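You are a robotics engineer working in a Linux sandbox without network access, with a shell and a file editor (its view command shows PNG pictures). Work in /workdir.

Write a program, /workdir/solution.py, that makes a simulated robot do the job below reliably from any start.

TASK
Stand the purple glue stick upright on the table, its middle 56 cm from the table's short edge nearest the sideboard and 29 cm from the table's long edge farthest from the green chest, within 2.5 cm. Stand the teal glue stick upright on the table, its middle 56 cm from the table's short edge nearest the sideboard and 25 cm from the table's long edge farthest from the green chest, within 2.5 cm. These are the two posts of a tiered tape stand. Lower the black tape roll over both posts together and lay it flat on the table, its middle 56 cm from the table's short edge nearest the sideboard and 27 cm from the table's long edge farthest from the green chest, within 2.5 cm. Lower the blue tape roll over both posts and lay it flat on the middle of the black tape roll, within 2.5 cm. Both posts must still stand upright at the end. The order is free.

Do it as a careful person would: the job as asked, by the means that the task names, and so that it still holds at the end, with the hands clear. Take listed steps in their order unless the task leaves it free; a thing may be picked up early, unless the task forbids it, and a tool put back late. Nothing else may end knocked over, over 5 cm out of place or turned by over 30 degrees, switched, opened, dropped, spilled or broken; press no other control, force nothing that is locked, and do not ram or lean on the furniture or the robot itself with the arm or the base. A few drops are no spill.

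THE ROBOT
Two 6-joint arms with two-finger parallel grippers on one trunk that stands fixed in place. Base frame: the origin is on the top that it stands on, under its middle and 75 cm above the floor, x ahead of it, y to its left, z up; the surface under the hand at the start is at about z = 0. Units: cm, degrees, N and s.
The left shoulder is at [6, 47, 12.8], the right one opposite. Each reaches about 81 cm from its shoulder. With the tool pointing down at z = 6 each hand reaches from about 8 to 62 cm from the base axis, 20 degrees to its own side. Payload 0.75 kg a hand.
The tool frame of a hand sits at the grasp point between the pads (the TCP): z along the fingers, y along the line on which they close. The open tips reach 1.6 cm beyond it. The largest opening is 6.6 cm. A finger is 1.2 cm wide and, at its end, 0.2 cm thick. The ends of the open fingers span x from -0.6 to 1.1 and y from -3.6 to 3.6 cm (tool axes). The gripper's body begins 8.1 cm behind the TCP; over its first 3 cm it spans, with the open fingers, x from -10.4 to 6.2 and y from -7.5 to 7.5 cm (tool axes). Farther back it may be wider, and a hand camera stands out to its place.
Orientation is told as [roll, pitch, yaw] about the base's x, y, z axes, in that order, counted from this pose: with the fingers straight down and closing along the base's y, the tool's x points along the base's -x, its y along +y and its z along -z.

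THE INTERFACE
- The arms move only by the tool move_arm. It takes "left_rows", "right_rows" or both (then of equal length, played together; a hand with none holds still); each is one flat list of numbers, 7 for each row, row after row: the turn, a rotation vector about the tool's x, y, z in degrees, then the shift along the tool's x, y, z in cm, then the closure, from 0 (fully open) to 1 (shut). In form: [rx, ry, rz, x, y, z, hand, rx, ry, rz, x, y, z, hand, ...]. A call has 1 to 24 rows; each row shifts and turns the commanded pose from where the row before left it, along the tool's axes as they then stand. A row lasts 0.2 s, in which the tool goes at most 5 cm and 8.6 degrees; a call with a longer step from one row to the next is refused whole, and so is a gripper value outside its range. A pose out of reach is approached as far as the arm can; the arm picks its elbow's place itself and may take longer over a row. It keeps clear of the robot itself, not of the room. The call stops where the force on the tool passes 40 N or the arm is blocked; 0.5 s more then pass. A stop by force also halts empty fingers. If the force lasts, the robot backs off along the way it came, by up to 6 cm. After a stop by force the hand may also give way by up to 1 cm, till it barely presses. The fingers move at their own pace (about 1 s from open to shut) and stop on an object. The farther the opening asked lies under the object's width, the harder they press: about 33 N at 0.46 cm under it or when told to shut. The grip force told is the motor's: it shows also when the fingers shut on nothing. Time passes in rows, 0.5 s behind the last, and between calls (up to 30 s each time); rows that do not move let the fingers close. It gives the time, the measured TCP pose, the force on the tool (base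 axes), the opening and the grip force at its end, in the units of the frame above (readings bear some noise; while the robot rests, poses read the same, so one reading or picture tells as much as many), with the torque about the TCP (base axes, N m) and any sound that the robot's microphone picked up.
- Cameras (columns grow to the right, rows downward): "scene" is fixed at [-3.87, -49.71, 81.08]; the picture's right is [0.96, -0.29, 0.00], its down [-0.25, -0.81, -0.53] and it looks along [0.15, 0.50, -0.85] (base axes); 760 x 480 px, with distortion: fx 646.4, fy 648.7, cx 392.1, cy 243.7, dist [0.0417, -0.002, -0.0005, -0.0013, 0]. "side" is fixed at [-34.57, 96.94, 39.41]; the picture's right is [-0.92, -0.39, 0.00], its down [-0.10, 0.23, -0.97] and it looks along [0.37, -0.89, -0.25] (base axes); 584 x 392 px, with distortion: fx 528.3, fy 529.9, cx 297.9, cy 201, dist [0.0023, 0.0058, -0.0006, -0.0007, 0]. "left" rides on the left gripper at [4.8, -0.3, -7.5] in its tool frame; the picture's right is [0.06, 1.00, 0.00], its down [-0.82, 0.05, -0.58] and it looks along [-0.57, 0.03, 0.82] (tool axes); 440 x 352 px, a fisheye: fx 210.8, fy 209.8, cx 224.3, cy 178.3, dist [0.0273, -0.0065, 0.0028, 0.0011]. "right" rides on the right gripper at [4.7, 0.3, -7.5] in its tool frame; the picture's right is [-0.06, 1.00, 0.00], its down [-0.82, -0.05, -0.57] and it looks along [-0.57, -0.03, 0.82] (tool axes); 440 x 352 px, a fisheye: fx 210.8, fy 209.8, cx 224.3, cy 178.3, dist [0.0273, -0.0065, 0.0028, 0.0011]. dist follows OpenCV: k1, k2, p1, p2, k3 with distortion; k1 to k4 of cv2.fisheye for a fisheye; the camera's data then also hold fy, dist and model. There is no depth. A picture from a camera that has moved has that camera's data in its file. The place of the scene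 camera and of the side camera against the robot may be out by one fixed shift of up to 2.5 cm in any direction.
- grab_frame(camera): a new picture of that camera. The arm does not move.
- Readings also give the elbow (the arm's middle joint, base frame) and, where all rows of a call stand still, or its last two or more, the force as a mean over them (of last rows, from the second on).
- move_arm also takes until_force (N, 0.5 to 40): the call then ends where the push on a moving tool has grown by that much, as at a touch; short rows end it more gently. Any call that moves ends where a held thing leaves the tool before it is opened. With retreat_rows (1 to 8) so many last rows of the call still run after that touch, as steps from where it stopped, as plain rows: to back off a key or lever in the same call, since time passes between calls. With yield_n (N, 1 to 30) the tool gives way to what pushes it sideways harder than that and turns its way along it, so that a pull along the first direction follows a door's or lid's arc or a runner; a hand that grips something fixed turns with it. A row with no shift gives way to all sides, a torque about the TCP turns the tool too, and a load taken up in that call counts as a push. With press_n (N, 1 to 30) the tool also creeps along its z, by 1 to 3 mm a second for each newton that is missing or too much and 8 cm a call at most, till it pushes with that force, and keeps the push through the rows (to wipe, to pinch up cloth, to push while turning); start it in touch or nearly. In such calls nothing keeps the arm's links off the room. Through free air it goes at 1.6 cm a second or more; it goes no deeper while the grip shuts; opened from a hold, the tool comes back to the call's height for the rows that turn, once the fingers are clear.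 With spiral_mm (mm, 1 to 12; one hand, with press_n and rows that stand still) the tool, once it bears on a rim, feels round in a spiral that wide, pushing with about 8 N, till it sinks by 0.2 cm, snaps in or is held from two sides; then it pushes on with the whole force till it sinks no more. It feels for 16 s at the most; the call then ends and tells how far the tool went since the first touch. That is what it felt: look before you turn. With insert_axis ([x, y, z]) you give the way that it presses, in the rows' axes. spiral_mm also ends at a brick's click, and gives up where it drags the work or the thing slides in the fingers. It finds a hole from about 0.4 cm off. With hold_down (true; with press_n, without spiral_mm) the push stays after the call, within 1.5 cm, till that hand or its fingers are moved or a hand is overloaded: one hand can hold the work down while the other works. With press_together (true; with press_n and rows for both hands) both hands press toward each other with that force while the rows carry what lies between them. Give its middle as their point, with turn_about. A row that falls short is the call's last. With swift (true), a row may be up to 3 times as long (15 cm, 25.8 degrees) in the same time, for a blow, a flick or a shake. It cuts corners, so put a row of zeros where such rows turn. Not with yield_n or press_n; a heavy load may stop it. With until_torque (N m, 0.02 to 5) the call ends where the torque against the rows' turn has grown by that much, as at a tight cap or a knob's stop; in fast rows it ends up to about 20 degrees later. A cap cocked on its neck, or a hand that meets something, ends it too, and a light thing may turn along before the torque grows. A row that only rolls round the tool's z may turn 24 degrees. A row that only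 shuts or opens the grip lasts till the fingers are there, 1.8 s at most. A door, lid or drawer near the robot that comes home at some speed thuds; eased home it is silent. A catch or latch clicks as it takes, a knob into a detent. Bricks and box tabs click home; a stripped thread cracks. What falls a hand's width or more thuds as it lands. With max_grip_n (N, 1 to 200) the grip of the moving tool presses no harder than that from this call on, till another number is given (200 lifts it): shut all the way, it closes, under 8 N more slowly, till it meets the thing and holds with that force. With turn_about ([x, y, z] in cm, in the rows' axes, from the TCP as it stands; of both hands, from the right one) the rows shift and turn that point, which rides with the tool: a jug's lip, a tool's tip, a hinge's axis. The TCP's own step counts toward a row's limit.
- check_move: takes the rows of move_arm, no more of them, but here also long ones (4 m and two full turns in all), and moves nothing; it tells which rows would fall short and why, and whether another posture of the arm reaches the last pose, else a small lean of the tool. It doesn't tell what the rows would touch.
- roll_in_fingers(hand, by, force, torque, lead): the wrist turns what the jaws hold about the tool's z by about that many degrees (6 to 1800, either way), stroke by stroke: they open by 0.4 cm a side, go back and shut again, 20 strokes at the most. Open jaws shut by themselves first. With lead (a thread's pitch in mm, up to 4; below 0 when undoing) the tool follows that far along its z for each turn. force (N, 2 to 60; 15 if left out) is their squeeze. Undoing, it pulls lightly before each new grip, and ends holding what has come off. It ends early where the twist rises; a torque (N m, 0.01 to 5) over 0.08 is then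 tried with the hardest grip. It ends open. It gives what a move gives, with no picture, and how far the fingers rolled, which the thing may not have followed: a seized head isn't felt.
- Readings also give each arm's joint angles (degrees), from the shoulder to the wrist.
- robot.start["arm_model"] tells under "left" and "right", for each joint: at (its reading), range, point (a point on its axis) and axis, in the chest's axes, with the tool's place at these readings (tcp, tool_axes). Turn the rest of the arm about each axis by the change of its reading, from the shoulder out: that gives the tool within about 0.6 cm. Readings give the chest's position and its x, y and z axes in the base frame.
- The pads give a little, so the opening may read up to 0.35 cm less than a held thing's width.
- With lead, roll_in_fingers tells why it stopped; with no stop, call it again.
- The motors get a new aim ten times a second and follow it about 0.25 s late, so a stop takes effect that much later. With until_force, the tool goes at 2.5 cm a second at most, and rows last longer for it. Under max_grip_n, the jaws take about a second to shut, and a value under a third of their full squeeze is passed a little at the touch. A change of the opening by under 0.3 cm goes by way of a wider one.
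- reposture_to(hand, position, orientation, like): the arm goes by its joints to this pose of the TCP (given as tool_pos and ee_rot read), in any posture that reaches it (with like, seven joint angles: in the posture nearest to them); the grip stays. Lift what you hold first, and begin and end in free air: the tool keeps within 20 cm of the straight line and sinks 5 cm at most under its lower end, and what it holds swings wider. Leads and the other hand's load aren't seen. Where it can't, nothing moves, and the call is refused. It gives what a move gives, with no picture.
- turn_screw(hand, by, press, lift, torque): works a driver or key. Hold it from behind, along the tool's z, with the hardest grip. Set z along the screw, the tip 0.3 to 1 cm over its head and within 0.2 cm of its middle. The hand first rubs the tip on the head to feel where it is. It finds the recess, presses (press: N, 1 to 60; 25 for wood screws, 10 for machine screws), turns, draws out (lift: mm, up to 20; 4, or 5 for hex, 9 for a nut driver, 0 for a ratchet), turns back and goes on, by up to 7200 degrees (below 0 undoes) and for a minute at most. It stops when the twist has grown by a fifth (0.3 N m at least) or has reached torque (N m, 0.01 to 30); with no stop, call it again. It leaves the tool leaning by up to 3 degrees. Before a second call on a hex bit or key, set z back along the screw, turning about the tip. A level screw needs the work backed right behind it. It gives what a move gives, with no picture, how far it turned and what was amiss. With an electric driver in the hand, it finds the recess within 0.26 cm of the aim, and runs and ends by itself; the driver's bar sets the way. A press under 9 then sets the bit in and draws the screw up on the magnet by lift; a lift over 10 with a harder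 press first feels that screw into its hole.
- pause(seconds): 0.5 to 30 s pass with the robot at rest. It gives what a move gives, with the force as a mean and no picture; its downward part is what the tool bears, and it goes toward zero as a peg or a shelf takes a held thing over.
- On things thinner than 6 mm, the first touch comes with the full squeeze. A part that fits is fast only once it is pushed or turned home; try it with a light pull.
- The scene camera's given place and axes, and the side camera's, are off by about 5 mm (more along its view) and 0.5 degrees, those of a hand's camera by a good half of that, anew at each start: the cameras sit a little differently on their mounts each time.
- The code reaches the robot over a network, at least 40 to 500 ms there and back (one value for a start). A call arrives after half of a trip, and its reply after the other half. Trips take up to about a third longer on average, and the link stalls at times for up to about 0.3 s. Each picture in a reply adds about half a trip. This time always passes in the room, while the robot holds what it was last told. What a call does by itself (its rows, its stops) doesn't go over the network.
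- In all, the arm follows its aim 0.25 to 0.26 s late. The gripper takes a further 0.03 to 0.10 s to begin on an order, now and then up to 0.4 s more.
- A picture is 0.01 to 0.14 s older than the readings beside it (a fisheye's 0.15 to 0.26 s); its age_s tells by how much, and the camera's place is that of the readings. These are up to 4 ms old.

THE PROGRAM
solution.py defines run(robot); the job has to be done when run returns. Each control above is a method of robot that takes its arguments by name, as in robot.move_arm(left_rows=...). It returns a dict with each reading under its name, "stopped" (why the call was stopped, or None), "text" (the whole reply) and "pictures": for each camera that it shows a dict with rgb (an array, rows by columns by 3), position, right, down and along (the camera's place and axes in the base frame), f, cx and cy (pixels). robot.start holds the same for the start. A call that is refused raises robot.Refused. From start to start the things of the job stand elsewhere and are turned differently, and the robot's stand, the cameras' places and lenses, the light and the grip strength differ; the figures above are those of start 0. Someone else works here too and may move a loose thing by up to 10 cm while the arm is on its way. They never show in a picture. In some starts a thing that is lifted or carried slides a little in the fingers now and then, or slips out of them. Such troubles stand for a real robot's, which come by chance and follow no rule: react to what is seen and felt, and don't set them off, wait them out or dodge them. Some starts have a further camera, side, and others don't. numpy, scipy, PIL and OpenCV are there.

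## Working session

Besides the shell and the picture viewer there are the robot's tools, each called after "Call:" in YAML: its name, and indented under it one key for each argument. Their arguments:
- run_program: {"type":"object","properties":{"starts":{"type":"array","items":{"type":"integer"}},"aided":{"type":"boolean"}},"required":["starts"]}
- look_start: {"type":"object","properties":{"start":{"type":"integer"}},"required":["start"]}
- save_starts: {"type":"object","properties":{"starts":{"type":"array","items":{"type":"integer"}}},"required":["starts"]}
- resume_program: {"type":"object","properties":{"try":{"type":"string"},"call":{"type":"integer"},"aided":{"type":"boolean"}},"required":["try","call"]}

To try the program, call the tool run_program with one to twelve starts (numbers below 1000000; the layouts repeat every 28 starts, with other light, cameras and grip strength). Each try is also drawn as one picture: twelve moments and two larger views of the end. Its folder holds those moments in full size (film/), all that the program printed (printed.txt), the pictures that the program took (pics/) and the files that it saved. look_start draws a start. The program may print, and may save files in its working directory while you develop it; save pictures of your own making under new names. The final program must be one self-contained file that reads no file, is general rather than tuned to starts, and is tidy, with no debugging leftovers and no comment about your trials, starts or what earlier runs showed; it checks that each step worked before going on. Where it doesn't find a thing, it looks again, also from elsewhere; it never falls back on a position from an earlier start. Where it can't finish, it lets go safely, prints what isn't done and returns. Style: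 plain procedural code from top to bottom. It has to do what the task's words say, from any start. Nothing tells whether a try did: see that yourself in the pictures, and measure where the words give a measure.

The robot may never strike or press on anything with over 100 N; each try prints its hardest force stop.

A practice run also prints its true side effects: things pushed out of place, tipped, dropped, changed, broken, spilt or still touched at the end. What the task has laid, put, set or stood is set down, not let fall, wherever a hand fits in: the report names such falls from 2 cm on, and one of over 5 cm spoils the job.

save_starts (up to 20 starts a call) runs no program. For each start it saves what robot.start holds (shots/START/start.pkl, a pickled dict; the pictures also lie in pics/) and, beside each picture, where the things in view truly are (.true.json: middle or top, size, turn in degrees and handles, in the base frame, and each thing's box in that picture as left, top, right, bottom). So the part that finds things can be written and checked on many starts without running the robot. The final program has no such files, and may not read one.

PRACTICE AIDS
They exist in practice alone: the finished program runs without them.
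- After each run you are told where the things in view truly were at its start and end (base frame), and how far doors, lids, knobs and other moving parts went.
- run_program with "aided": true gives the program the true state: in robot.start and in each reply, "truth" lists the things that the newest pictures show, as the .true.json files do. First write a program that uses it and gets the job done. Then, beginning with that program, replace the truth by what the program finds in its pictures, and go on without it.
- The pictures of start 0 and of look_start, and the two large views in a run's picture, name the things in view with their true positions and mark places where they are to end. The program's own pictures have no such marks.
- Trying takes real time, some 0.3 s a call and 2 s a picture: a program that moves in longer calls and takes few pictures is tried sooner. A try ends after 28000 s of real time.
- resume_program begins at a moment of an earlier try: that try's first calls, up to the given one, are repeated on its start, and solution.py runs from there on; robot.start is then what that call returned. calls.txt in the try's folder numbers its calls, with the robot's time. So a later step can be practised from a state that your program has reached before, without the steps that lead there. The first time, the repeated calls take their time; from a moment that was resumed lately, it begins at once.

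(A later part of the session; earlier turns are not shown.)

View /workdir/runs/008_start3/film.png

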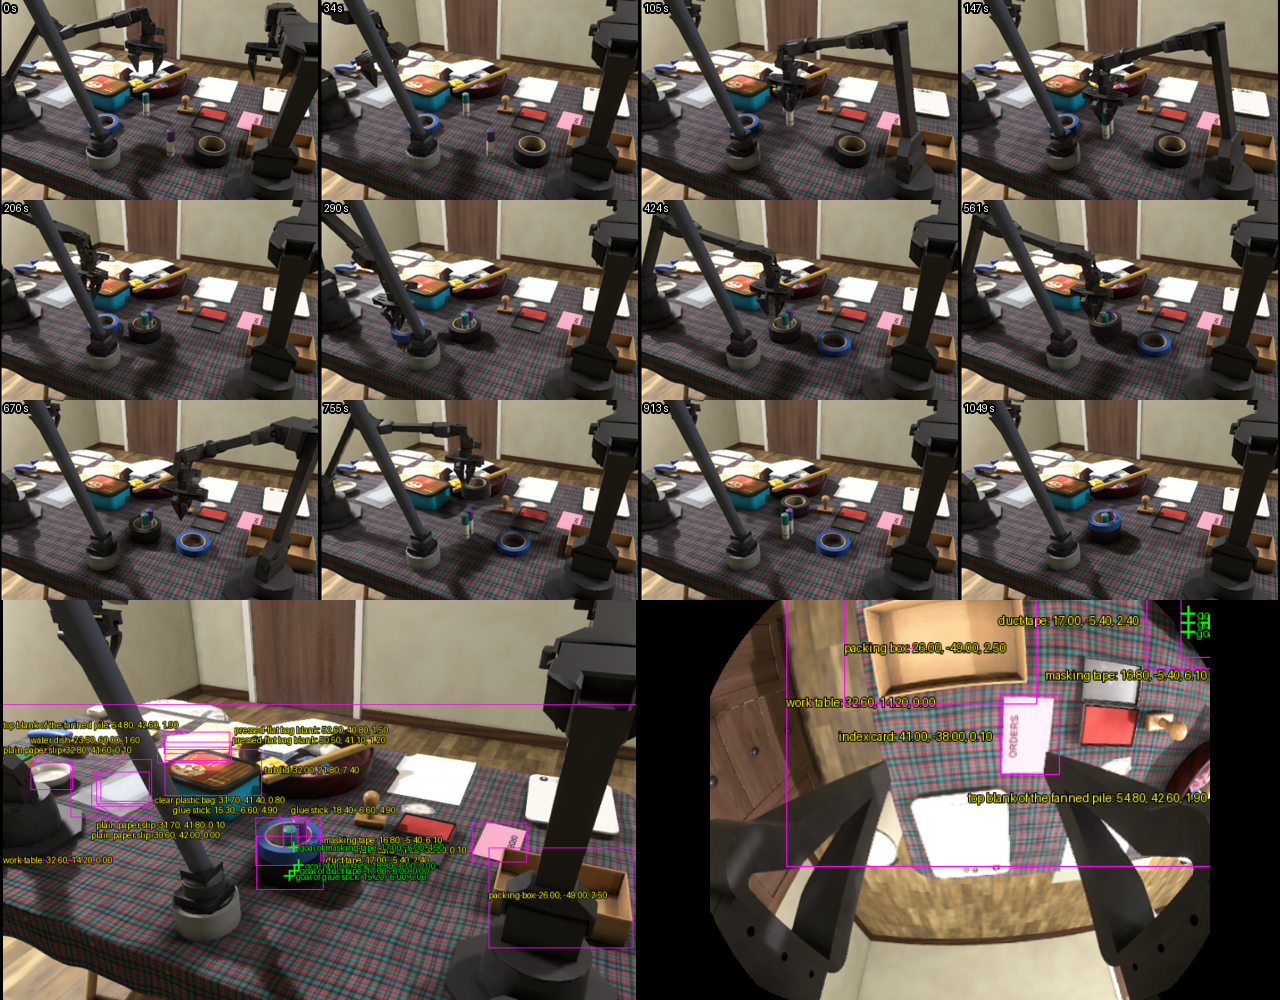

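```bash
cd /workdir && ls && wc -l src/*.py && cat src/a_base.py src/b_cam.py
```

```text
build.py
cal.py
dev.py
ed.py
ev.sh
exp1.py
exp2.py
fm.py
fr.py
geo.py
kin.py
mont.py
pics
reg.py
runs
shim.py
shots
solution.py
src
start0
summ.py
t1.py
t2.py
t3.py
t4.py
t5.py
t6.py
t7.py
t8.py
t9.py
tmp
  230 src/a_base.py
  216 src/b_cam.py
  125 src/c_calib.py
  252 src/d_things.py
  127 src/e_plan.py
  146 src/f_moves.py
  140 src/z_main.py
 1236 total
"""Build a tiered tape stand: two glue sticks as posts, two tape rolls lowered over them.

The scene camera's picture of the tablecloth serves as a map. Every hand picture is matched
to it, which gives the hand's true pose; the things are then measured in those pictures.
Units are cm and degrees. A pose is a 4 x 4 matrix in the base frame.
"""
import cv2
import numpy as np
from scipy.optimize import least_squares
from scipy.spatial.transform import Rotation

HANDS = ("right", "left")
SIDE = {"right": -1, "left": 1}
UP = np.array([0.0, 0.0, 1.0])
FULL_OPENING = 6.6
PLAY = np.array([0.12, 0.12, 0.08, 0.2, 0.2, 0.8])  # what the joints' play leaves open of a hand's pose
STICTION = np.array([0.2, 0.9, 0.35, 0.15, 0.2, 0.2])  # how far a joint's aim must lead before it moves

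# The map of the table plane.
CELL = 0.15
MAP_X, MAP_Y = np.arange(-22, 64, CELL), np.arange(-82, 56, CELL)
GRID = np.stack(np.meshgrid(MAP_X, MAP_Y, [0.0], indexing="ij"), -1)[:, :, 0]

state = {}


class Trouble(Exception):
    """A step did not work."""


# ---------------------------------------------------------------- geometry

def unit(v):
    v = np.asarray(v, float)
    return v / np.maximum(np.linalg.norm(v, axis=-1, keepdims=True), 1e-9)


def rotation(vector):
    return cv2.Rodrigues(np.radians(np.asarray(vector, float)))[0]


def turn_of(matrix):
    return Rotation.from_matrix(matrix[:3, :3]).as_rotvec(degrees=True)


def frame(position, axes=np.eye(3)):
    pose = np.eye(4)
    pose[:3, :3], pose[:3, 3] = axes, position
    return pose


def tool_pose(position, yaw=0.0, pitch=0.0, roll=0.0):
    axes = Rotation.from_euler("xyz", [roll, pitch, yaw], degrees=True).as_matrix()
    return frame(position, axes @ np.diag([-1.0, 1.0, -1.0]))


def nudged(pose, change):
    """The pose shifted by change[:3] and turned on the spot by change[3:], in base axes."""
    return frame(pose[:3, 3] + change[:3], rotation(change[3:]) @ pose[:3, :3])


def shifted(pose, shift):
    return frame(pose[:3, 3] + shift, pose[:3, :3])


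def change_between(old, new):
    return np.r_[new[:3, 3] - old[:3, 3], turn_of(new[:3, :3] @ old[:3, :3].T)]


def apply(pose, points):
    return np.asarray(points) @ pose[:3, :3].T + pose[:3, 3]


def heading(angle):
    return np.array([np.cos(np.radians(angle)), np.sin(np.radians(angle)), 0.0])


def gap(a, b):
    """Distance in the table's plane."""
    return np.linalg.norm(np.asarray(a)[..., :2] - np.asarray(b)[..., :2], axis=-1)


# ---------------------------------------------------------------- the arms

def read_arm(start, hand):
    """The arm's chain of turning joints, and as yet no knowledge of its errors."""
    model = start["arm_model"][hand]
    chest = frame(start["chest position"], np.array(start["chest axes"]).T)
    used = [i for i, axis in enumerate(model["axis"]) if np.any(axis)]
    tool_axes = Rotation.from_matrix(np.array(model["tool_axes"]).T).as_matrix()
    return {"used": used,
            "at": np.array(model["at"])[used],
            "range": np.array(model["range"])[used],
            "points": apply(chest, np.array(model["point"])[used]),
            "axes": unit(np.array(model["axis"])[used] @ chest[:3, :3].T),
            "tool": chest @ frame(model["tcp"], tool_axes),
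            "offsets": np.zeros(len(used)),
            "mount": np.zeros(6),
            "mount by fingers": np.zeros(6),
            "lead": np.zeros(len(used)),
            "drift": np.zeros(6),
            "closure": 0.0}


def chain(hand, joints):
    """The tool's pose at these joint angles, and the joints' points and axes."""
    arm = state[hand]
    motion, points, axes = np.eye(4), [], []
    for point, axis, angle in zip(arm["points"], arm["axes"], joints - arm["at"]):
        points.append(apply(motion, point))
        axes.append(motion[:3, :3] @ axis)
        turn = rotation(axis * angle)
        motion = motion @ frame(point - turn @ point, turn)
    return motion @ arm["tool"], np.array(points), np.array(axes)


def read_joints(hand):
    return np.array(state["reply"][hand + "_joint angles"])[state[hand]["used"]]


def read_pose(hand):
    roll, pitch, yaw = state["reply"][hand + "_ee_rot"]
    return tool_pose(state["reply"][hand + "_tool_pos"], yaw, pitch, roll)


def read_opening(hand):
    return state["reply"][hand + "_grip_width"]


def modelled_pose(hand, joints, reading, offsets):
    """Where the tool is if the joints read wrong by these offsets."""
    return chain(hand, joints + offsets)[0] @ np.linalg.inv(chain(hand, joints)[0]) @ reading


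def true_pose(hand):
    arm = state[hand]
    pose = modelled_pose(hand, read_joints(hand), read_pose(hand), arm["offsets"])
    return nudged(pose, arm["drift"])


def solve_joints(hand, pose):
    """Joint readings that bring the tool to this pose, elbow up; None if out of reach."""
    arm = state[hand]
    away = pose[:3, 3] - 20 * pose[:3, 2] - arm["points"][0]
    waist = -SIDE[hand] * np.degrees(np.arctan2(away[1], away[0]))
    joints = np.array([waist, 0.0, 90.0, 0.0, 90.0, 0.0])
    start, _, axes = chain(hand, joints)
    joints[5] = change_between(start, pose)[3:] @ axes[5]
    for _ in range(40):
        reached, points, axes = chain(hand, joints)
        error = change_between(reached, pose)
        if np.abs(error).max() < 0.01:
            joints -= arm["offsets"]
            joints[5] = (joints[5] + 180) % 360 - 180
            inside = (joints > arm["range"][:, 0] + 3) & (joints < arm["range"][:, 1] - 3)
            return joints if inside.all() and joints[4] > 15 else None
        jacobian = np.r_[np.radians(np.cross(axes, reached[:3, 3] - points)).T, axes.T]
        step = np.linalg.solve(jacobian.T @ jacobian + 1e-5 * np.eye(6), jacobian.T @ error)
        joints += step * min(1.0, 20 / np.abs(step).max())
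    return None


def send_path(hand, path):
    """Play a list of poses as rows; the first stands for the pose that is commanded now."""
    rows = []
    for old, new in zip(path, path[1:]):
        step = np.linalg.inv(old) @ new
        rows.append([*turn_of(step), *step[:3, 3], state[hand]["closure"]])
    for first in range(0, len(rows), 24):
        flat = [float(value) for row in rows[first:first + 24] for value in row]
        state["reply"] = state["robot"].move_arm(**{hand + "_rows": flat})
        if state["reply"]["stopped"]:
            raise Trouble(state["reply"]["stopped"].split(";")[0])


def move(hand, pose, pace=3.0):
    """One straight move toward a true pose, pace cm a row; gives the error that remains."""
    arm = state[hand]
    aim = solve_joints(hand, nudged(pose, -arm["drift"]))
    if aim is None:
        raise Trouble(f"the {hand} hand can't reach {np.round(pose[:3, 3], 1)}")
    joints, now = read_joints(hand), read_pose(hand)
    start = chain(hand, joints)[0]

    def change_by(turns):
        return change_between(start, chain(hand, joints + turns)[0])

    lead = (np.sign(aim - joints) * STICTION - arm["lead"]) * (np.abs(aim - joints) > 0.3)
    shift = change_by(aim - joints)[:3]
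    count = int(max(1, np.ceil(np.linalg.norm(shift) / pace), np.ceil(np.abs(aim - joints).max() / (2 * pace + 1))))
    path = [now]
    for share in np.arange(1, count + 1) / count:
        change = np.r_[share * shift + change_by(lead)[:3], change_by(share * (aim - joints) + lead)[3:]]
        last = path[-1]
        step = change_between(last, nudged(now, change))
        parts = int(max(np.linalg.norm(step[:3]) // 4.8, np.linalg.norm(step[3:]) // 8.2)) + 1
        path += [nudged(last, step * k / parts) for k in range(1, parts + 1)]
    send_path(hand, path)
    arm["lead"] = np.clip(arm["lead"] + lead + aim - read_joints(hand), -STICTION, STICTION)
    return change_between(pose, true_pose(hand))


def settle(hand, pose, within):
    """Move there and correct until the tool is that near."""
    for _ in range(4):
        error = move(hand, pose)
        note("  settle", error)
        if np.linalg.norm(error[:3]) < within and np.linalg.norm(error[3:]) < 1.2:
            return
    if np.linalg.norm(error[:3]) > 1.0 or np.linalg.norm(error[3:]) > 4:
        raise Trouble(f"the {hand} hand stays short of {np.round(pose[:3, 3], 1)}")


def creep(hand, pose, step):
    """Go there in short steps, each correcting the one before. False if something holds the hand back."""
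    way = pose[:3, 3] - true_pose(hand)[:3, 3]
    for rest in np.linspace(1, 0, int(np.linalg.norm(way) // step) + 2)[1:]:
        for allowed in (0.7, 0.6):
            error = move(hand, shifted(pose, -rest * way), 1.0)
            note("  creep", round(pose[2, 3] - rest * way[2], 2), error, state["reply"][hand + "_force"])
            if -error[:3] @ unit(way) < allowed:
                break
        else:
            return False
    return True


def set_opening(hand, width):
    state[hand]["closure"] = float(np.clip(1 - width / FULL_OPENING, 0, 1))
    send_path(hand, [np.eye(4)] * 2)
# ---------------------------------------------------------------- pictures

def grab(camera):
    shot = dict(state["robot"].grab_frame(camera=camera)["pictures"][camera])
    axes = Rotation.from_matrix(np.array([shot["right"], shot["down"], shot["along"]]).T)
    shot.update(camera=camera, told=frame(shot["position"], axes.as_matrix()))
    if camera in HANDS:
        shot.update(joints=read_joints(camera), reading=read_pose(camera),
                    opening=read_opening(camera), drift=state[camera]["drift"])
    shot["pose"] = camera_pose(shot)
    shot["clear"] = clear_pixels(shot)
    return shot


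def hand_pose(shot):
    pose = modelled_pose(shot["camera"], shot["joints"], shot["reading"], state[shot["camera"]]["offsets"])
    return nudged(pose, shot["drift"])


def camera_pose(shot):
    if shot["camera"] not in HANDS:
        return nudged(shot["told"], state["scene error"])
    on_tool = nudged(np.linalg.inv(shot["reading"]) @ shot["told"], state[shot["camera"]]["mount"])
    return hand_pose(shot) @ on_tool


def project(shot, points, pose=None):
    """Pixels of points in the base frame; far outside the picture if they are not in front."""
    pose = shot["pose"] if pose is None else pose
    x, y, z = np.moveaxis((np.asarray(points, float) - pose[:3, 3]) @ pose[:3, :3], -1, 0)
    k = np.r_[shot.get("dist", []), np.zeros(5)]
    if shot.get("model") == "fisheye":
        radius = np.hypot(x, y) + 1e-9
        angle = np.arctan2(radius, z)
        r2 = angle * angle
        scale = angle * (1 + r2 * (k[0] + r2 * (k[1] + r2 * (k[2] + r2 * k[3])))) / radius
        u, v, hidden = x * scale, y * scale, angle > 1.45
    else:
        x, y = x / np.maximum(z, 1.0), y / np.maximum(z, 1.0)
        r2 = x * x + y * y
        scale = 1 + r2 * (k[0] + r2 * (k[1] + r2 * k[4]))
        u = x * scale + 2 * k[2] * x * y + k[3] * (r2 + 2 * x * x)
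        v = y * scale + 2 * k[3] * x * y + k[2] * (r2 + 2 * y * y)
        hidden = (z < 1) | (r2 > 1.5)
    pixels = np.stack([u * shot["f"] + shot["cx"], v * shot.get("fy", shot["f"]) + shot["cy"]], -1)
    return np.where(hidden[..., None], -1e4, pixels)


def sample(image, pixels):
    """The image's values at these pixels, 0 outside."""
    flat = np.asarray(pixels, np.float32).reshape(-1, 2)
    padded = np.pad(flat, ((0, -len(flat) % 256), (0, 0))).reshape(-1, 256, 2)
    values = cv2.remap(np.asarray(image, np.float32), padded, None, cv2.INTER_LINEAR)
    return values.reshape(-1, *image.shape[2:])[:len(flat)].reshape(*pixels.shape[:-1], *image.shape[2:])


def blur(image, sigma):
    return cv2.GaussianBlur(np.asarray(image, np.float32), (0, 0), sigma)


def paint_hull(mask, shot, points, value, pose=None):
    """Fill the outline that a convex body has in the picture."""
    pixels = project(shot, points, pose)
    pixels = pixels[pixels[:, 0] > -1e3]
    if len(pixels) > 2:
        cv2.fillConvexPoly(mask, cv2.convexHull(np.rint(pixels).astype(np.int32)), value)


# A finger in sections: z, least and greatest x, inner and outer face from the plane of its tip.
FINGER = [(1.7, -0.7, 0.9, -0.05, 0.3), (-3.4, -1.8, 2.1, 0.1, 2.7), (-6.0, -2.8, 2.4, 0.2, 2.9),
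          (-8.0, -3.0, 2.4, 0.3, 2.9)]
# A finger's outline as its camera sees it: x, y from the plane of its tip, z.
FINGER_OUTLINE = np.concatenate([np.linspace((1.3, 1.88, -1.5), (0.85, -0.11, 1.6), 16)[1:-1],
                                 np.linspace((0.85, 0, 1.6), (-0.17, 0, 1.6), 6)[1:-1],
                                 np.linspace((-0.17, 0, 1.6), (-1.5, 0.29, -3), 16)[1:-1]])


def finger_points(opening, side, sections=FINGER):
    return np.array([[x, side * (opening / 2 + y), z]
                     for z, x0, x1, y0, y1 in sections for x in (x0, x1) for y in (y0, y1)])


def clear_pixels(shot):
    """1 where the picture shows the room, 0 on the fingers and outside the lens."""
    mask = np.ones(shot["rgb"].shape[:2], np.uint8)
    if shot["camera"] in HANDS:
        rows, columns = np.indices(mask.shape)
        mask[np.hypot(columns - shot["cx"], rows - shot["cy"]) > 1.1 * shot["f"]] = 0
        on_tool = np.linalg.inv(hand_pose(shot)) @ shot["pose"]
        for side in (-1, 1):
            for k in range(len(FINGER) - 1):
                paint_hull(mask, shot, finger_points(shot["opening"], side, FINGER[k:k + 2]), 0, on_tool)
    return cv2.erode(mask, np.ones((5, 5), np.uint8)).astype(np.float32)


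# ---------------------------------------------------------------- the cloth as a map

def window_round(centre, reach):
    i, j = (centre[0] - MAP_X[0]) / CELL, (centre[1] - MAP_Y[0]) / CELL
    n = reach / CELL
    return np.s_[int(max(0, i - n)):int(max(0, i + n)), int(max(0, j - n)):int(max(0, j + n))]


def top_view(shot, window):
    """The picture laid onto the table's plane, and where it is valid."""
    pixels = project(shot, GRID[window])
    return sample(shot["rgb"], pixels), (sample(shot["clear"], pixels) > 0.99).astype(np.float32)


def pattern(colours, valid):
    """The cloth's stripes in colour and brightness, freed from light and shadow."""
    total = colours.sum(2) + 15
    stripes = np.dstack([colours @ [1, -0.5, -0.5] / total, np.log(total) / 4])
    valid, weight = valid[..., None], blur(valid, 8)[..., None] + 1e-3
    stripes = blur((stripes - blur(stripes * valid, 8) / weight) * valid, 0.7)
    return (stripes / np.sqrt(blur(stripes ** 2, 12) / weight + 0.008 ** 2)).astype(np.float32)


def make_map(scene):
    colours, valid = top_view(scene, np.s_[:, :])
    state["map"] = pattern(colours, valid)


def match_patches(shot, search, half=16):
    """Pairs of table points: where a patch of this picture seems to lie, where the map has it."""
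    window = window_round(shot["pose"][:3, 3], min(36, 1.5 * shot["pose"][2, 3]))
    colours, valid = top_view(shot, window)
    stripes, cloth, span = pattern(colours, valid), state["map"], half + search
    pairs = []
    for i in range(half, valid.shape[0] - half, half):
        for j in range(half, valid.shape[1] - half, half):
            patch = np.s_[i - half:i + half + 1, j - half:j + half + 1]
            a, b = i + window[0].start, j + window[1].start
            if valid[patch].mean() < 0.85 or not (span <= a < len(MAP_X) - span and span <= b < len(MAP_Y) - span):
                continue
            likeness = cv2.matchTemplate(cloth[a - span:a + span + 1, b - span:b + span + 1],
                                         stripes[patch], cv2.TM_CCOEFF_NORMED)
            m, n = np.unravel_index(likeness.argmax(), likeness.shape)
            if 0 < m < 2 * search and 0 < n < 2 * search and 0.45 < likeness[m, n]:
                peak = [m + peak_offset(likeness[m - 1:m + 2, n]), n + peak_offset(likeness[m, n - 1:n + 2])]
                pairs.append([*GRID[a, b], *(GRID[a, b, :2] + (np.array(peak) - search) * CELL), 0,
                              likeness[m, n] ** 2])
    pairs = np.array(pairs).reshape(-1, 7)
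    return pairs[:, :3], pairs[:, 3:6], pairs[:, 6]


def peak_offset(three):
    return 0.5 * (three[0] - three[2]) / min(three[0] - 2 * three[1] + three[2], -1e-9)


def rays_to(pose, points):
    return (points - pose[:3, 3]) @ pose[:3, :3]


def on_table(pose, rays):
    rays = rays @ pose[:3, :3].T
    return pose[:2, 3] - rays[:, :2] * (pose[2, 3] / rays[:, 2:])


def register(shot, search, slack):
    """Correct a hand picture's pose by the map; slack is how far off it may be, in units of PLAY.

    Gives the agreeing patches as rays of this camera and points of the map, or None.
    """
    seen, mapped, weights = match_patches(shot, search)
    if len(seen) >= 10 and search > 8:
        agreeing = cv2.findHomography(seen[:, :2], mapped[:, :2], cv2.RANSAC, 0.3,
                                      maxIters=20000, confidence=0.9999)[1].ravel() > 0
        seen, mapped, weights = seen[agreeing], mapped[agreeing], weights[agreeing]
    if len(seen) < 10:
        return None
    rays, tool = rays_to(shot["pose"], seen), hand_pose(shot)
    on_tool = np.linalg.inv(tool) @ shot["pose"]

    def misses(change):
        return on_table(nudged(tool, change) @ on_tool, rays) - mapped[:, :2]

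    def residuals(change):
        return np.r_[(misses(change) * weights[:, None] / 0.06).ravel(), change / (slack * PLAY)]

    change = least_squares(residuals, np.zeros(6), loss="soft_l1").x
    change = least_squares(residuals, change, loss="cauchy").x
    agreeing = np.linalg.norm(misses(change), axis=1) < 0.2
    if agreeing.sum() < max(10, 0.4 * len(seen)):
        return None
    shot["drift"] = change_between(nudged(tool, -shot["drift"]), nudged(tool, change))
    shot["pose"] = camera_pose(shot)
    return rays[agreeing], mapped[agreeing], weights[agreeing]


def adjust(scene, shots, matches):
    """Fit the scene camera's error and the arms' joint offsets and camera mounts to the matches."""
    scene_rays = [rays_to(scene["pose"], mapped) for _, mapped, _ in matches]
    spread = np.r_[[1.5] * 3, [0.5] * 3, np.tile([1, 1, 1, 3, 3, 3] + [0.07] * 3 + [0.3] * 3, 2),
                   np.tile(PLAY, len(shots))]
    expected = np.concatenate([np.zeros(6), *(np.r_[np.zeros(6), state[h]["mount by fingers"]] for h in HANDS),
                               np.zeros(6 * len(shots))])

    def residuals(values):
        state["scene error"] = values[:6]
        for k, hand in enumerate(HANDS):
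            state[hand]["offsets"], state[hand]["mount"] = values[6 + 12 * k:18 + 12 * k].reshape(2, 6)
        scene["pose"] = camera_pose(scene)
        parts = [(values - expected) / spread]
        for shot, drift, (rays, _, weights), theirs in zip(shots, values[30:].reshape(-1, 6), matches, scene_rays):
            shot["drift"] = drift
            shot["pose"] = camera_pose(shot)
            miss = on_table(shot["pose"], rays) - on_table(scene["pose"], theirs)
            parts.append((miss * weights[:, None] / 0.1).ravel())
        return np.concatenate(parts)

    start = np.concatenate([state["scene error"], *(state[h][k] for h in HANDS for k in ("offsets", "mount")),
                            np.zeros(6 * len(shots))])
    residuals(least_squares(residuals, start, x_scale=spread, max_nfev=12, ftol=1e-4).x)
```

```bash
cd /workdir && cat src/c_calib.py src/d_things.py
```

```text
def find_mount(hand, shots):
    """How far the hand's camera sits from its told place, by the dark outline of the open fingers."""
    light = np.log(blur(np.mean([shot["rgb"] for shot in shots], 0), 0.8).mean(2) + 8)
    on_tool = np.mean([np.linalg.inv(shot["reading"]) @ shot["told"] for shot in shots], 0)
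    lattice, best = np.stack(np.meshgrid(*[np.arange(-11, 12)] * 3), -1).reshape(-1, 3), np.zeros(3)
    for shifts in (0.1 * lattice, 0.015 * lattice):
        contrast = 0
        for side in (-1, 1):
            points = (FINGER_OUTLINE + [0, FULL_OPENING / 2, 0]) * [1, side, 1] - best
            normals = outward_normals(project(shots[0], points, on_tool))[1:-1]
            pixels = project(shots[0], points[1:-1] - shifts[:, None], on_tool)
            contrast += np.tanh(sample(light, pixels + 1.5 * normals) - sample(light, pixels - 1.5 * normals)).sum(1)
        best = best + shifts[contrast.argmax()]
    state[hand]["mount"] = state[hand]["mount by fingers"] = np.r_[best, 0, 0, 0]
    note("mount", hand, best, contrast.max() / 60)
    for shot in shots:
        shot["pose"] = camera_pose(shot)
        shot["clear"] = clear_pixels(shot)


def calibrate(scene, shots):
    """Bring the scene camera and both arms into agreement."""
    for hand in HANDS:
        find_mount(hand, [shot for shot in shots if shot["camera"] == hand])
    for search, slack in ((40, 20), (8, 4), (4, 2)):
        make_map(scene)
        matches = [register(shot, search, slack) for shot in shots]
        matched = [(shot, match) for shot, match in zip(shots, matches) if match is not None]
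        if search > 8:
            matched = without_misfits(matched)
        note("calibrate", search, [0 if m is None else len(m[0]) for m in matches], len(matched))
        if any(sum(shot["camera"] == hand for shot, _ in matched) < 2 for hand in HANDS):
            raise Trouble("the hand pictures don't match the scene picture")
        for shot in shots:
            shot["drift"] = np.zeros(6)
        adjust(scene, *zip(*matched))
        for shot in shots:
            shot["pose"] = camera_pose(shot)
    make_map(scene)


def without_misfits(matched):
    """Drop pictures that have locked onto the wrong repeat of the cloth's pattern."""
    kept = []
    for hand in HANDS:
        own = [(shot, match) for shot, match in matched if shot["camera"] == hand]
        drifts = np.array([shot["drift"] for shot, _ in own]).reshape(-1, 6)
        apart = np.linalg.norm(drifts[:, None, :2] - drifts[None, :, :2], axis=-1)
        if own:
            votes = (apart < 1.8) @ [len(match[0]) for _, match in own]
            kept += [pair for pair, distance in zip(own, apart[votes.argmax()]) if distance < 1.8]
    return kept


def balance_colours(shots):
    """Per camera, the gains that make the cloth look grey on the whole."""
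    for camera in {shot["camera"] for shot in shots}:
        means = []
        for shot in shots:
            if shot["camera"] == camera:
                colours, valid = top_view(shot, window_round([15, -5], 22))
                means.append(blur(colours, 12)[blur(valid, 12) > 0.98])
        means = np.concatenate(means) + 1
        state["gains", camera] = 1 / np.median(3 * means / means.sum(1, keepdims=True), axis=0)


EDGE_ROUNDING = 0.4  # the cloth seems to end this much before it hangs down


def edge_points(shot, across):
    """Points where the cloth gives way to the yellower floor, going along -x (across 0) or -y (1)."""
    colours, valid = top_view(shot, np.s_[:, :])
    colours = colours * state["gains", shot["camera"]]
    blueness = colours[..., 2] / (colours.sum(2) + 3)
    valid = valid * (gap(GRID, shot["pose"][:3, 3]) < 1.2 * shot["pose"][2, 3])
    blueness, valid, grid = (np.moveaxis(a, across, 1) for a in (blueness, valid, GRID))
    points, band = [], 12
    for i in range(0, len(valid) - 16, 16):
        profile, seen = blueness[i:i + 16].mean(0), valid[i:i + 16].min(0)
        step = np.convolve(profile, np.repeat([1, -1], band) / band, "same")
        step *= np.convolve(seen, np.ones(2 * band + 8), "same") > 2 * band + 7.5
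        if step.max() > 0.05:
            first = np.argmax(step > 0.05)
            j = first + np.argmax(step[first:first + 2 * band])
            points.append((grid[i + 8, j, :2] + grid[i + 7, j - 1, :2]) / 2)
    return points


def find_corner(shots):
    """The table's frame: at the corner of the long edge behind the robot and the short edge on its right."""
    edges = [np.reshape([point for shot in shots for point in edge_points(shot, across)], (-1, 2))
             for across in (0, 1)]
    edges = [points[points[:, across] < limit] for across, (points, limit) in enumerate(zip(edges, (0, -45)))]
    best = (0, None)
    for angle in np.arange(-8, 8, 0.1) if min(len(points) for points in edges) > 3 else []:
        axes, support, corner = rotation(angle * UP), [], np.zeros(3)
        for across, points in enumerate(edges):
            distances = points @ axes[:2, across]
            votes = np.exp(-((distances[:, None] - distances) / 0.25) ** 2)
            weights = votes[votes.sum(1).argmax()]
            support.append(weights.sum())
            corner += axes[:, across] * np.average(distances, weights=weights)
        if min(support) > 3 and sum(support) > best[0]:
            best = (sum(support), frame(corner, axes))
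    note("corner", [len(e) for e in edges], best[0])
    if best[1] is None:
        raise Trouble("the table's edges aren't in view")
    return shifted(best[1], [-EDGE_ROUNDING, -EDGE_ROUNDING, 0])


def find_clutter(shots):
    """Points of the table, 1.8 cm apart, where the pictures don't agree on bare cloth."""
    total, squares, views = 0, 0, 0
    for shot in shots:
        colours, valid = top_view(shot, np.s_[:, :])
        valid = valid * (gap(GRID, shot["pose"][:3, 3]) < 1.1 * shot["pose"][2, 3])
        stripes = pattern(colours, valid)
        total, squares, views = total + stripes, squares + stripes ** 2, views + valid
    agreement = blur((total ** 2 - squares).mean(2), 7) / (blur(views * (views - 1), 7) + 0.5)
    state["agreement"] = agreement
    return GRID[::12, ::12][agreement[::12, ::12] < 0.4]


# ---------------------------------------------------------------- finding the things

# A thing's pose has its origin in the middle of its bottom and its z along its axis.
THINGS = {"purple": {"title": "purple glue stick", "radius": 1.25, "height": 9.7},
          "teal": {"title": "teal glue stick", "radius": 1.25, "height": 9.7},
          "black": {"title": "black tape roll", "radius": 5.75, "height": 4.8},
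          "blue": {"title": "blue tape roll", "radius": 5.6, "height": 2.5}}
STICKS, ROLLS = ("purple", "teal"), ("black", "blue")
CAP, FOOT = [(1.21, 6.1), (1.21, 9.6)], (1.27, 0.15)  # rings of a stick's outline: radius, height
HOLE_RADIUS, CORE_RADIUS = 3.8, 4.12


def posed_along(foot, axis):
    """A thing's pose with its y level."""
    across = unit(np.cross(UP, axis)) if axis[2] < 0.9999 else heading(90)
    return frame(foot, np.c_[np.cross(across, axis), across, axis])


def tilt_of(pose):
    return np.degrees(np.arccos(np.clip(pose[2, 2], -1, 1)))


def ramp(values, low, high):
    return np.clip((values - low) / (high - low), 0, 1)


def colour_map(shot, name):
    """How much each pixel looks like this colour, from 0 to 1; "light" is the logarithm of brightness."""
    if "colours" not in shot:
        rgb = blur(shot["rgb"], 0.6) * state["gains", shot["camera"]].astype(np.float32)
        hue, saturation, value = cv2.split(cv2.cvtColor(rgb / 255, cv2.COLOR_RGB2HSV))

        def tint(middle, width, low, high):
            return ramp(np.abs((hue - middle + 180) % 360 - 180), 1.6 * width, width) * ramp(saturation, low, high)

        light = np.log(rgb.mean(2) + 8)
        usual = np.median(light[shot["clear"] > 0])
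        shot["colours"] = {"purple": tint(272, 17, 0.15, 0.3), "teal": tint(174, 14, 0.25, 0.45),
                           "blue": tint(219, 12, 0.08, 0.2), "black": ramp(saturation, 0.3, 0.15) * ramp(value, 0.8, 0.6),
                           "white": ramp(saturation, 0.4, 0.25) * ramp(light - usual, -0.1, 0.5),
                           "tan": tint(38, 14, 0.05, 0.15), "light": light}
    return shot["colours"][name]


def ring(radius, z, count):
    angles = np.arange(count) * 2 * np.pi / count
    return np.c_[radius * np.cos(angles), radius * np.sin(angles), np.full(count, z)]


def stick_scores(shot, name, feet, axes):
    """How well the picture shows a stick with these feet and axes, and how much of it is in view."""
    across = unit(np.cross(axes, feet - shot["pose"][:3, 3]))

    def pixels(heights, offsets):
        points = [feet + height * axes + offset * across for height in heights for offset in offsets]
        return project(shot, np.stack(points, 1))

    cap, white = colour_map(shot, name), colour_map(shot, "white")
    on_cap, on_body = pixels((6.8, 7.8, 8.8), (-0.7, 0, 0.7)), pixels((0.8, 2, 3.4, 4.8), (-0.6, 0.6))
    coloured = sample(cap, on_cap).mean(1) - sample(cap, pixels((7, 8.6), (-1.9, 1.9))).mean(1)
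    covered = np.linalg.norm(on_body - on_cap[:, 1:2], axis=-1) < np.linalg.norm(on_cap[:, :1] - on_cap[:, 2:3], axis=-1)
    pale = np.where(covered, 0.6, sample(white, on_body)).mean(1) - 0.5 * sample(white, pixels((1.5, 4), (-1.9, 1.9))).mean(1)
    return np.maximum(coloured, 0) * (0.15 + np.maximum(pale, 0)), sample(shot["clear"], on_cap).mean(1)


def roll_scores(shot, name, feet):
    """The same for a roll that lies flat: a band of tape round a paler core."""
    def pixels(radius):
        return project(shot, feet[:, None] + ring(radius, THINGS[name]["height"], 20))

    band, core = pixels(4.9), pixels(3.9)
    light, clear = colour_map(shot, "light"), sample(shot["clear"], band)
    paler = ramp(sample(light, core) - sample(light, pixels(4.6)), 0, 0.3)
    if name == "blue":
        likeness = sample(colour_map(shot, name), band) * (1 - 0.6 * sample(colour_map(shot, name), pixels(3.4)))
    else:
        likeness = sample(colour_map(shot, name), band) * paler * (0.4 + 0.6 * sample(colour_map(shot, "tan"), core))
    return (likeness * clear).sum(1) / np.maximum(clear.sum(1), 12), clear.mean(1)


def search(name, shots, near, reach, level=0.0, tilt=0):
    """The most likely pose of a thing resting at this level within reach of a point, and its score."""
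    steps = np.arange(-reach, reach + 0.01, 0.35)
    spots = np.stack(np.meshgrid(steps + near[0], steps + near[1], [level]), -1).reshape(-1, 3)
    spots = spots[(gap(spots, near) <= reach) & (spots[:, 0] > -12) & (spots[:, 0] < 50)]
    if name in STICKS:
        along, up = np.sin(np.radians(tilt)), np.cos(np.radians(tilt))
        caps = spots + UP * (7.8 * up + THINGS[name]["radius"] * along)
        seen = sum(sample(blur(colour_map(shot, name), 2) * shot["clear"], project(shot, caps)) for shot in shots)
        caps = caps[np.argsort(-seen)[:1000 if tilt else 3000]]
        directions = np.array([along * heading(angle) + up * UP for angle in range(0, 360, 10 if tilt else 360)])
        axes = np.tile(directions, (len(caps), 1))
        feet = np.repeat(caps, len(directions), 0) - 7.8 * axes
        results = [stick_scores(shot, name, feet, axes) for shot in shots]
    else:
        feet, axes = spots, np.tile(UP, (len(spots), 1))
        results = [roll_scores(shot, name, feet) for shot in shots]
    scores, views = np.moveaxis(np.array(results), 1, 0)
    views = views * (views > 0.6)
    total = (scores * views).sum(0) / np.maximum(views.sum(0), min(len(shots), 2))
    return posed_along(feet[total.argmax()], axes[total.argmax()]), total.max()


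def outline(shot, pose, rings):
    """Points on the visible outline of a round convex body, in its own frame, and the outline's normals."""
    points = np.concatenate([ring(radius, z, 48) for radius, z in rings])
    pixels = project(shot, apply(pose, points))
    if pixels.min() < -1e3:
        return np.zeros((0, 3)), np.zeros((0, 2))
    hull = cv2.convexHull(pixels.astype(np.float32), returnPoints=False).ravel()
    lengths = np.r_[0, np.cumsum(np.linalg.norm(np.roll(pixels[hull], -1, 0) - pixels[hull], axis=1))]
    places = np.linspace(0, lengths[-1], 60, endpoint=False)
    points = np.stack([np.interp(places, lengths, points[np.r_[hull, hull[0]], k]) for k in range(3)], 1)
    return points, outward_normals(project(shot, apply(pose, points)))


def outward_normals(pixels):
    normals = unit(np.roll(pixels, -1, 0) - np.roll(pixels, 1, 0)) @ [[0, -1], [1, 0]]
    return normals * np.sign(((pixels - pixels.mean(0)) * normals).sum())


def contours(shot, name, pose):
    """A thing's edges: points in its frame, normals in the picture, and the colour behind the normals."""
    radius, height = THINGS[name]["radius"], THINGS[name]["height"]
    if name in ROLLS:
        core, rim = ring(CORE_RADIUS, height, 72), ring(radius, height, 72)
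        return [(core, -outward_normals(project(shot, apply(pose, core))), name),
                (rim, outward_normals(project(shot, apply(pose, rim))), name)]
    points, normals = outline(shot, pose, [FOOT] + CAP)
    body = points[:, 2] < CAP[0][1] - 0.3
    return [(*outline(shot, pose, CAP), name), (points[body], normals[body], "white")]


def hidden(shot, points, but):
    """Which points lie behind one of the other things."""
    camera = shot["pose"][:3, 3]
    rays = points[:, None] + unit(camera - points)[:, None] * np.arange(0.4, 24, 0.4)[:, None]
    behind = np.zeros(len(points), bool)
    for name, pose in state["poses"].items():
        if name != but:
            x, y, z = np.moveaxis(apply(np.linalg.inv(pose), rays), -1, 0)
            radius = np.hypot(x, y)
            solid = (radius < THINGS[name]["radius"] + 0.2) & (radius > (HOLE_RADIUS - 0.2) * (name in ROLLS))
            behind |= (solid & (z > 0) & (z < THINGS[name]["height"])).any(1)
    return behind


def find_edges(shot, pixels, normals, colour, reach):
    """For each point, how far along its normal the colour ends at a sharp edge, and how plainly."""
    steps = np.arange(-reach - 4, reach + 4.1, 0.5)
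    line = pixels[:, None] + steps[None, :, None] * normals[:, None]
    rgb, own = np.sqrt(sample(shot["rgb"], line) + 8), sample(colour_map(shot, colour), line)

    def shift(values, by):
        return values[:, 8 + by:len(steps) - 8 + by]

    sharpness = np.linalg.norm(shift(rgb, 1) + shift(rgb, 2) - shift(rgb, -1) - shift(rgb, -2), axis=-1)
    behind = sum(shift(own, -k) for k in (4, 6, 8)) / 3
    ahead = sum(shift(own, k) for k in (3, 5)) / 2
    even = 1 / (1 + np.linalg.norm(shift(rgb, -4) - shift(rgb, -8), axis=-1))
    clear = sample(shot["clear"], line)
    strength = sharpness * even * behind * (1 - 0.6 * ahead) * shift(clear, -4) * shift(clear, 4)
    best = strength.argmax(1)
    return steps[8 + best], strength[np.arange(len(best)), best], clear[:, len(steps) // 2] > 0.9


def fit(shots, name, pose, slack, reach=0.7):
    """Refine a pose on the edges in these pictures.

    slack is how far it may move, in its own axes and about its middle. Gives the pose and the share
    of its visible outline that agrees.
    """
    middle = frame([0, 0, THINGS[name]["height"] / 2])
    slack, change = np.asarray(slack, float), np.zeros(6)

    def posed(values):
        return pose @ middle @ frame(values[:3], rotation(values[3:])) @ np.linalg.inv(middle)

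    for share in (1, 1, 0.5, 0.3, 0.2):
        found, visible = [], 0
        for shot in shots:
            scale = shot["f"] / np.linalg.norm((posed(change) @ middle)[:3, 3] - shot["pose"][:3, 3])
            span = max(2.5, round(reach * share * scale))
            for points, normals, colour in contours(shot, name, posed(change)):
                if len(points):
                    pixels = project(shot, apply(posed(change), points))
                    offsets, strengths, clear = find_edges(shot, pixels, normals, colour, span)
                    clear &= ~hidden(shot, apply(posed(change), points), name)
                    good = clear & (strengths > 0.25)
                    visible += clear.sum()
                    found.append((shot, points[good], normals[good], (pixels + offsets[:, None] * normals)[good],
                                  np.sqrt(np.minimum(strengths[good] / 1.5, 1)), 0.6 + 0.1 * span))
        if sum(len(part[1]) for part in found) < 12:
            return pose, 0.0

        def misses(values):
            return [((project(shot, apply(posed(values), points)) - edges) * normals).sum(1)
                    for shot, points, normals, edges, _, _ in found]

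        def residuals(values):
            parts = [miss * part[4] / part[5] for miss, part in zip(misses(values), found)]
            return np.concatenate([*(np.sign(p) * np.sqrt(np.log1p(p * p)) for p in parts), values / slack])

        change = least_squares(residuals, change, x_scale=np.minimum(slack, 1), max_nfev=15).x
    return posed(change), (np.abs(np.concatenate(misses(change))) < 1.3).sum() / max(visible, 30)


def resting_slack(pose):
    """How a thing can move on the table: it slides, and a lying one also swings round."""
    return [1e-3, 2, 2, 10, 1e-3, 1e-3] if tilt_of(pose) > 75 else [2, 2, 1e-3, 1e-3, 1e-3, 1e-3]


def refine(shots, name, pose):
    """Fit a thing freely, then set it square on what it rests on if it is nearly so."""
    pose, quality = fit(shots, name, pose, [2, 2, 2, 15, 15, 1e-3])
    foot, axis = pose[:3, 3], pose[:3, 2]
    levels = [0.0] + [THINGS[roll]["height"] for roll in ROLLS if roll != name]
    level = min(levels, key=lambda z: abs(z - foot[2]))
    if tilt_of(pose) < 4.5 and abs(foot[2] - level) < 0.7:
        pose = frame([*foot[:2], level])
    elif name in STICKS and abs(tilt_of(pose) - 90) < 5 and foot[2] < 2:
        pose = posed_along([*foot[:2], THINGS[name]["radius"]], unit(axis * [1, 1, 0]))
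    else:
        return posed_along(foot, axis), quality
    return fit(shots, name, pose, resting_slack(pose), 0.4)


def guesses(name, shots):
    """Poses to try for a thing: where it was last, then the best matches near there and on the whole table."""
    areas = [([15, -3], 48)]
    if name in state["poses"]:
        areas.insert(0, (state["poses"][name][:3, 3], 12))
        yield state["poses"][name]
    for near, reach in areas:
        for option in [{"tilt": t} for t in (0, 90, 30, 60)] if name in STICKS else [{"level": z} for z in (0, 4.8, 2.5)]:
            pose, score = search(name, shots, near, reach, **option)
            note("  guess", name, reach, option, pose[:3, 3], score)
            if score > 0.08:
                yield pose


def find(name, shots):
    """A thing's pose in these pictures, or None."""
    best = (0.45, None)
    for guess in guesses(name, shots):
        pose, quality = refine([shot for shot in shots if shot["camera"] in HANDS], name, guess)
        note("  refined", name, pose[:3, 3], pose[:3, 2], quality)
        if quality > best[0]:
            best = (quality, pose)
        if quality > 0.62:
            break
    return best[1]
```

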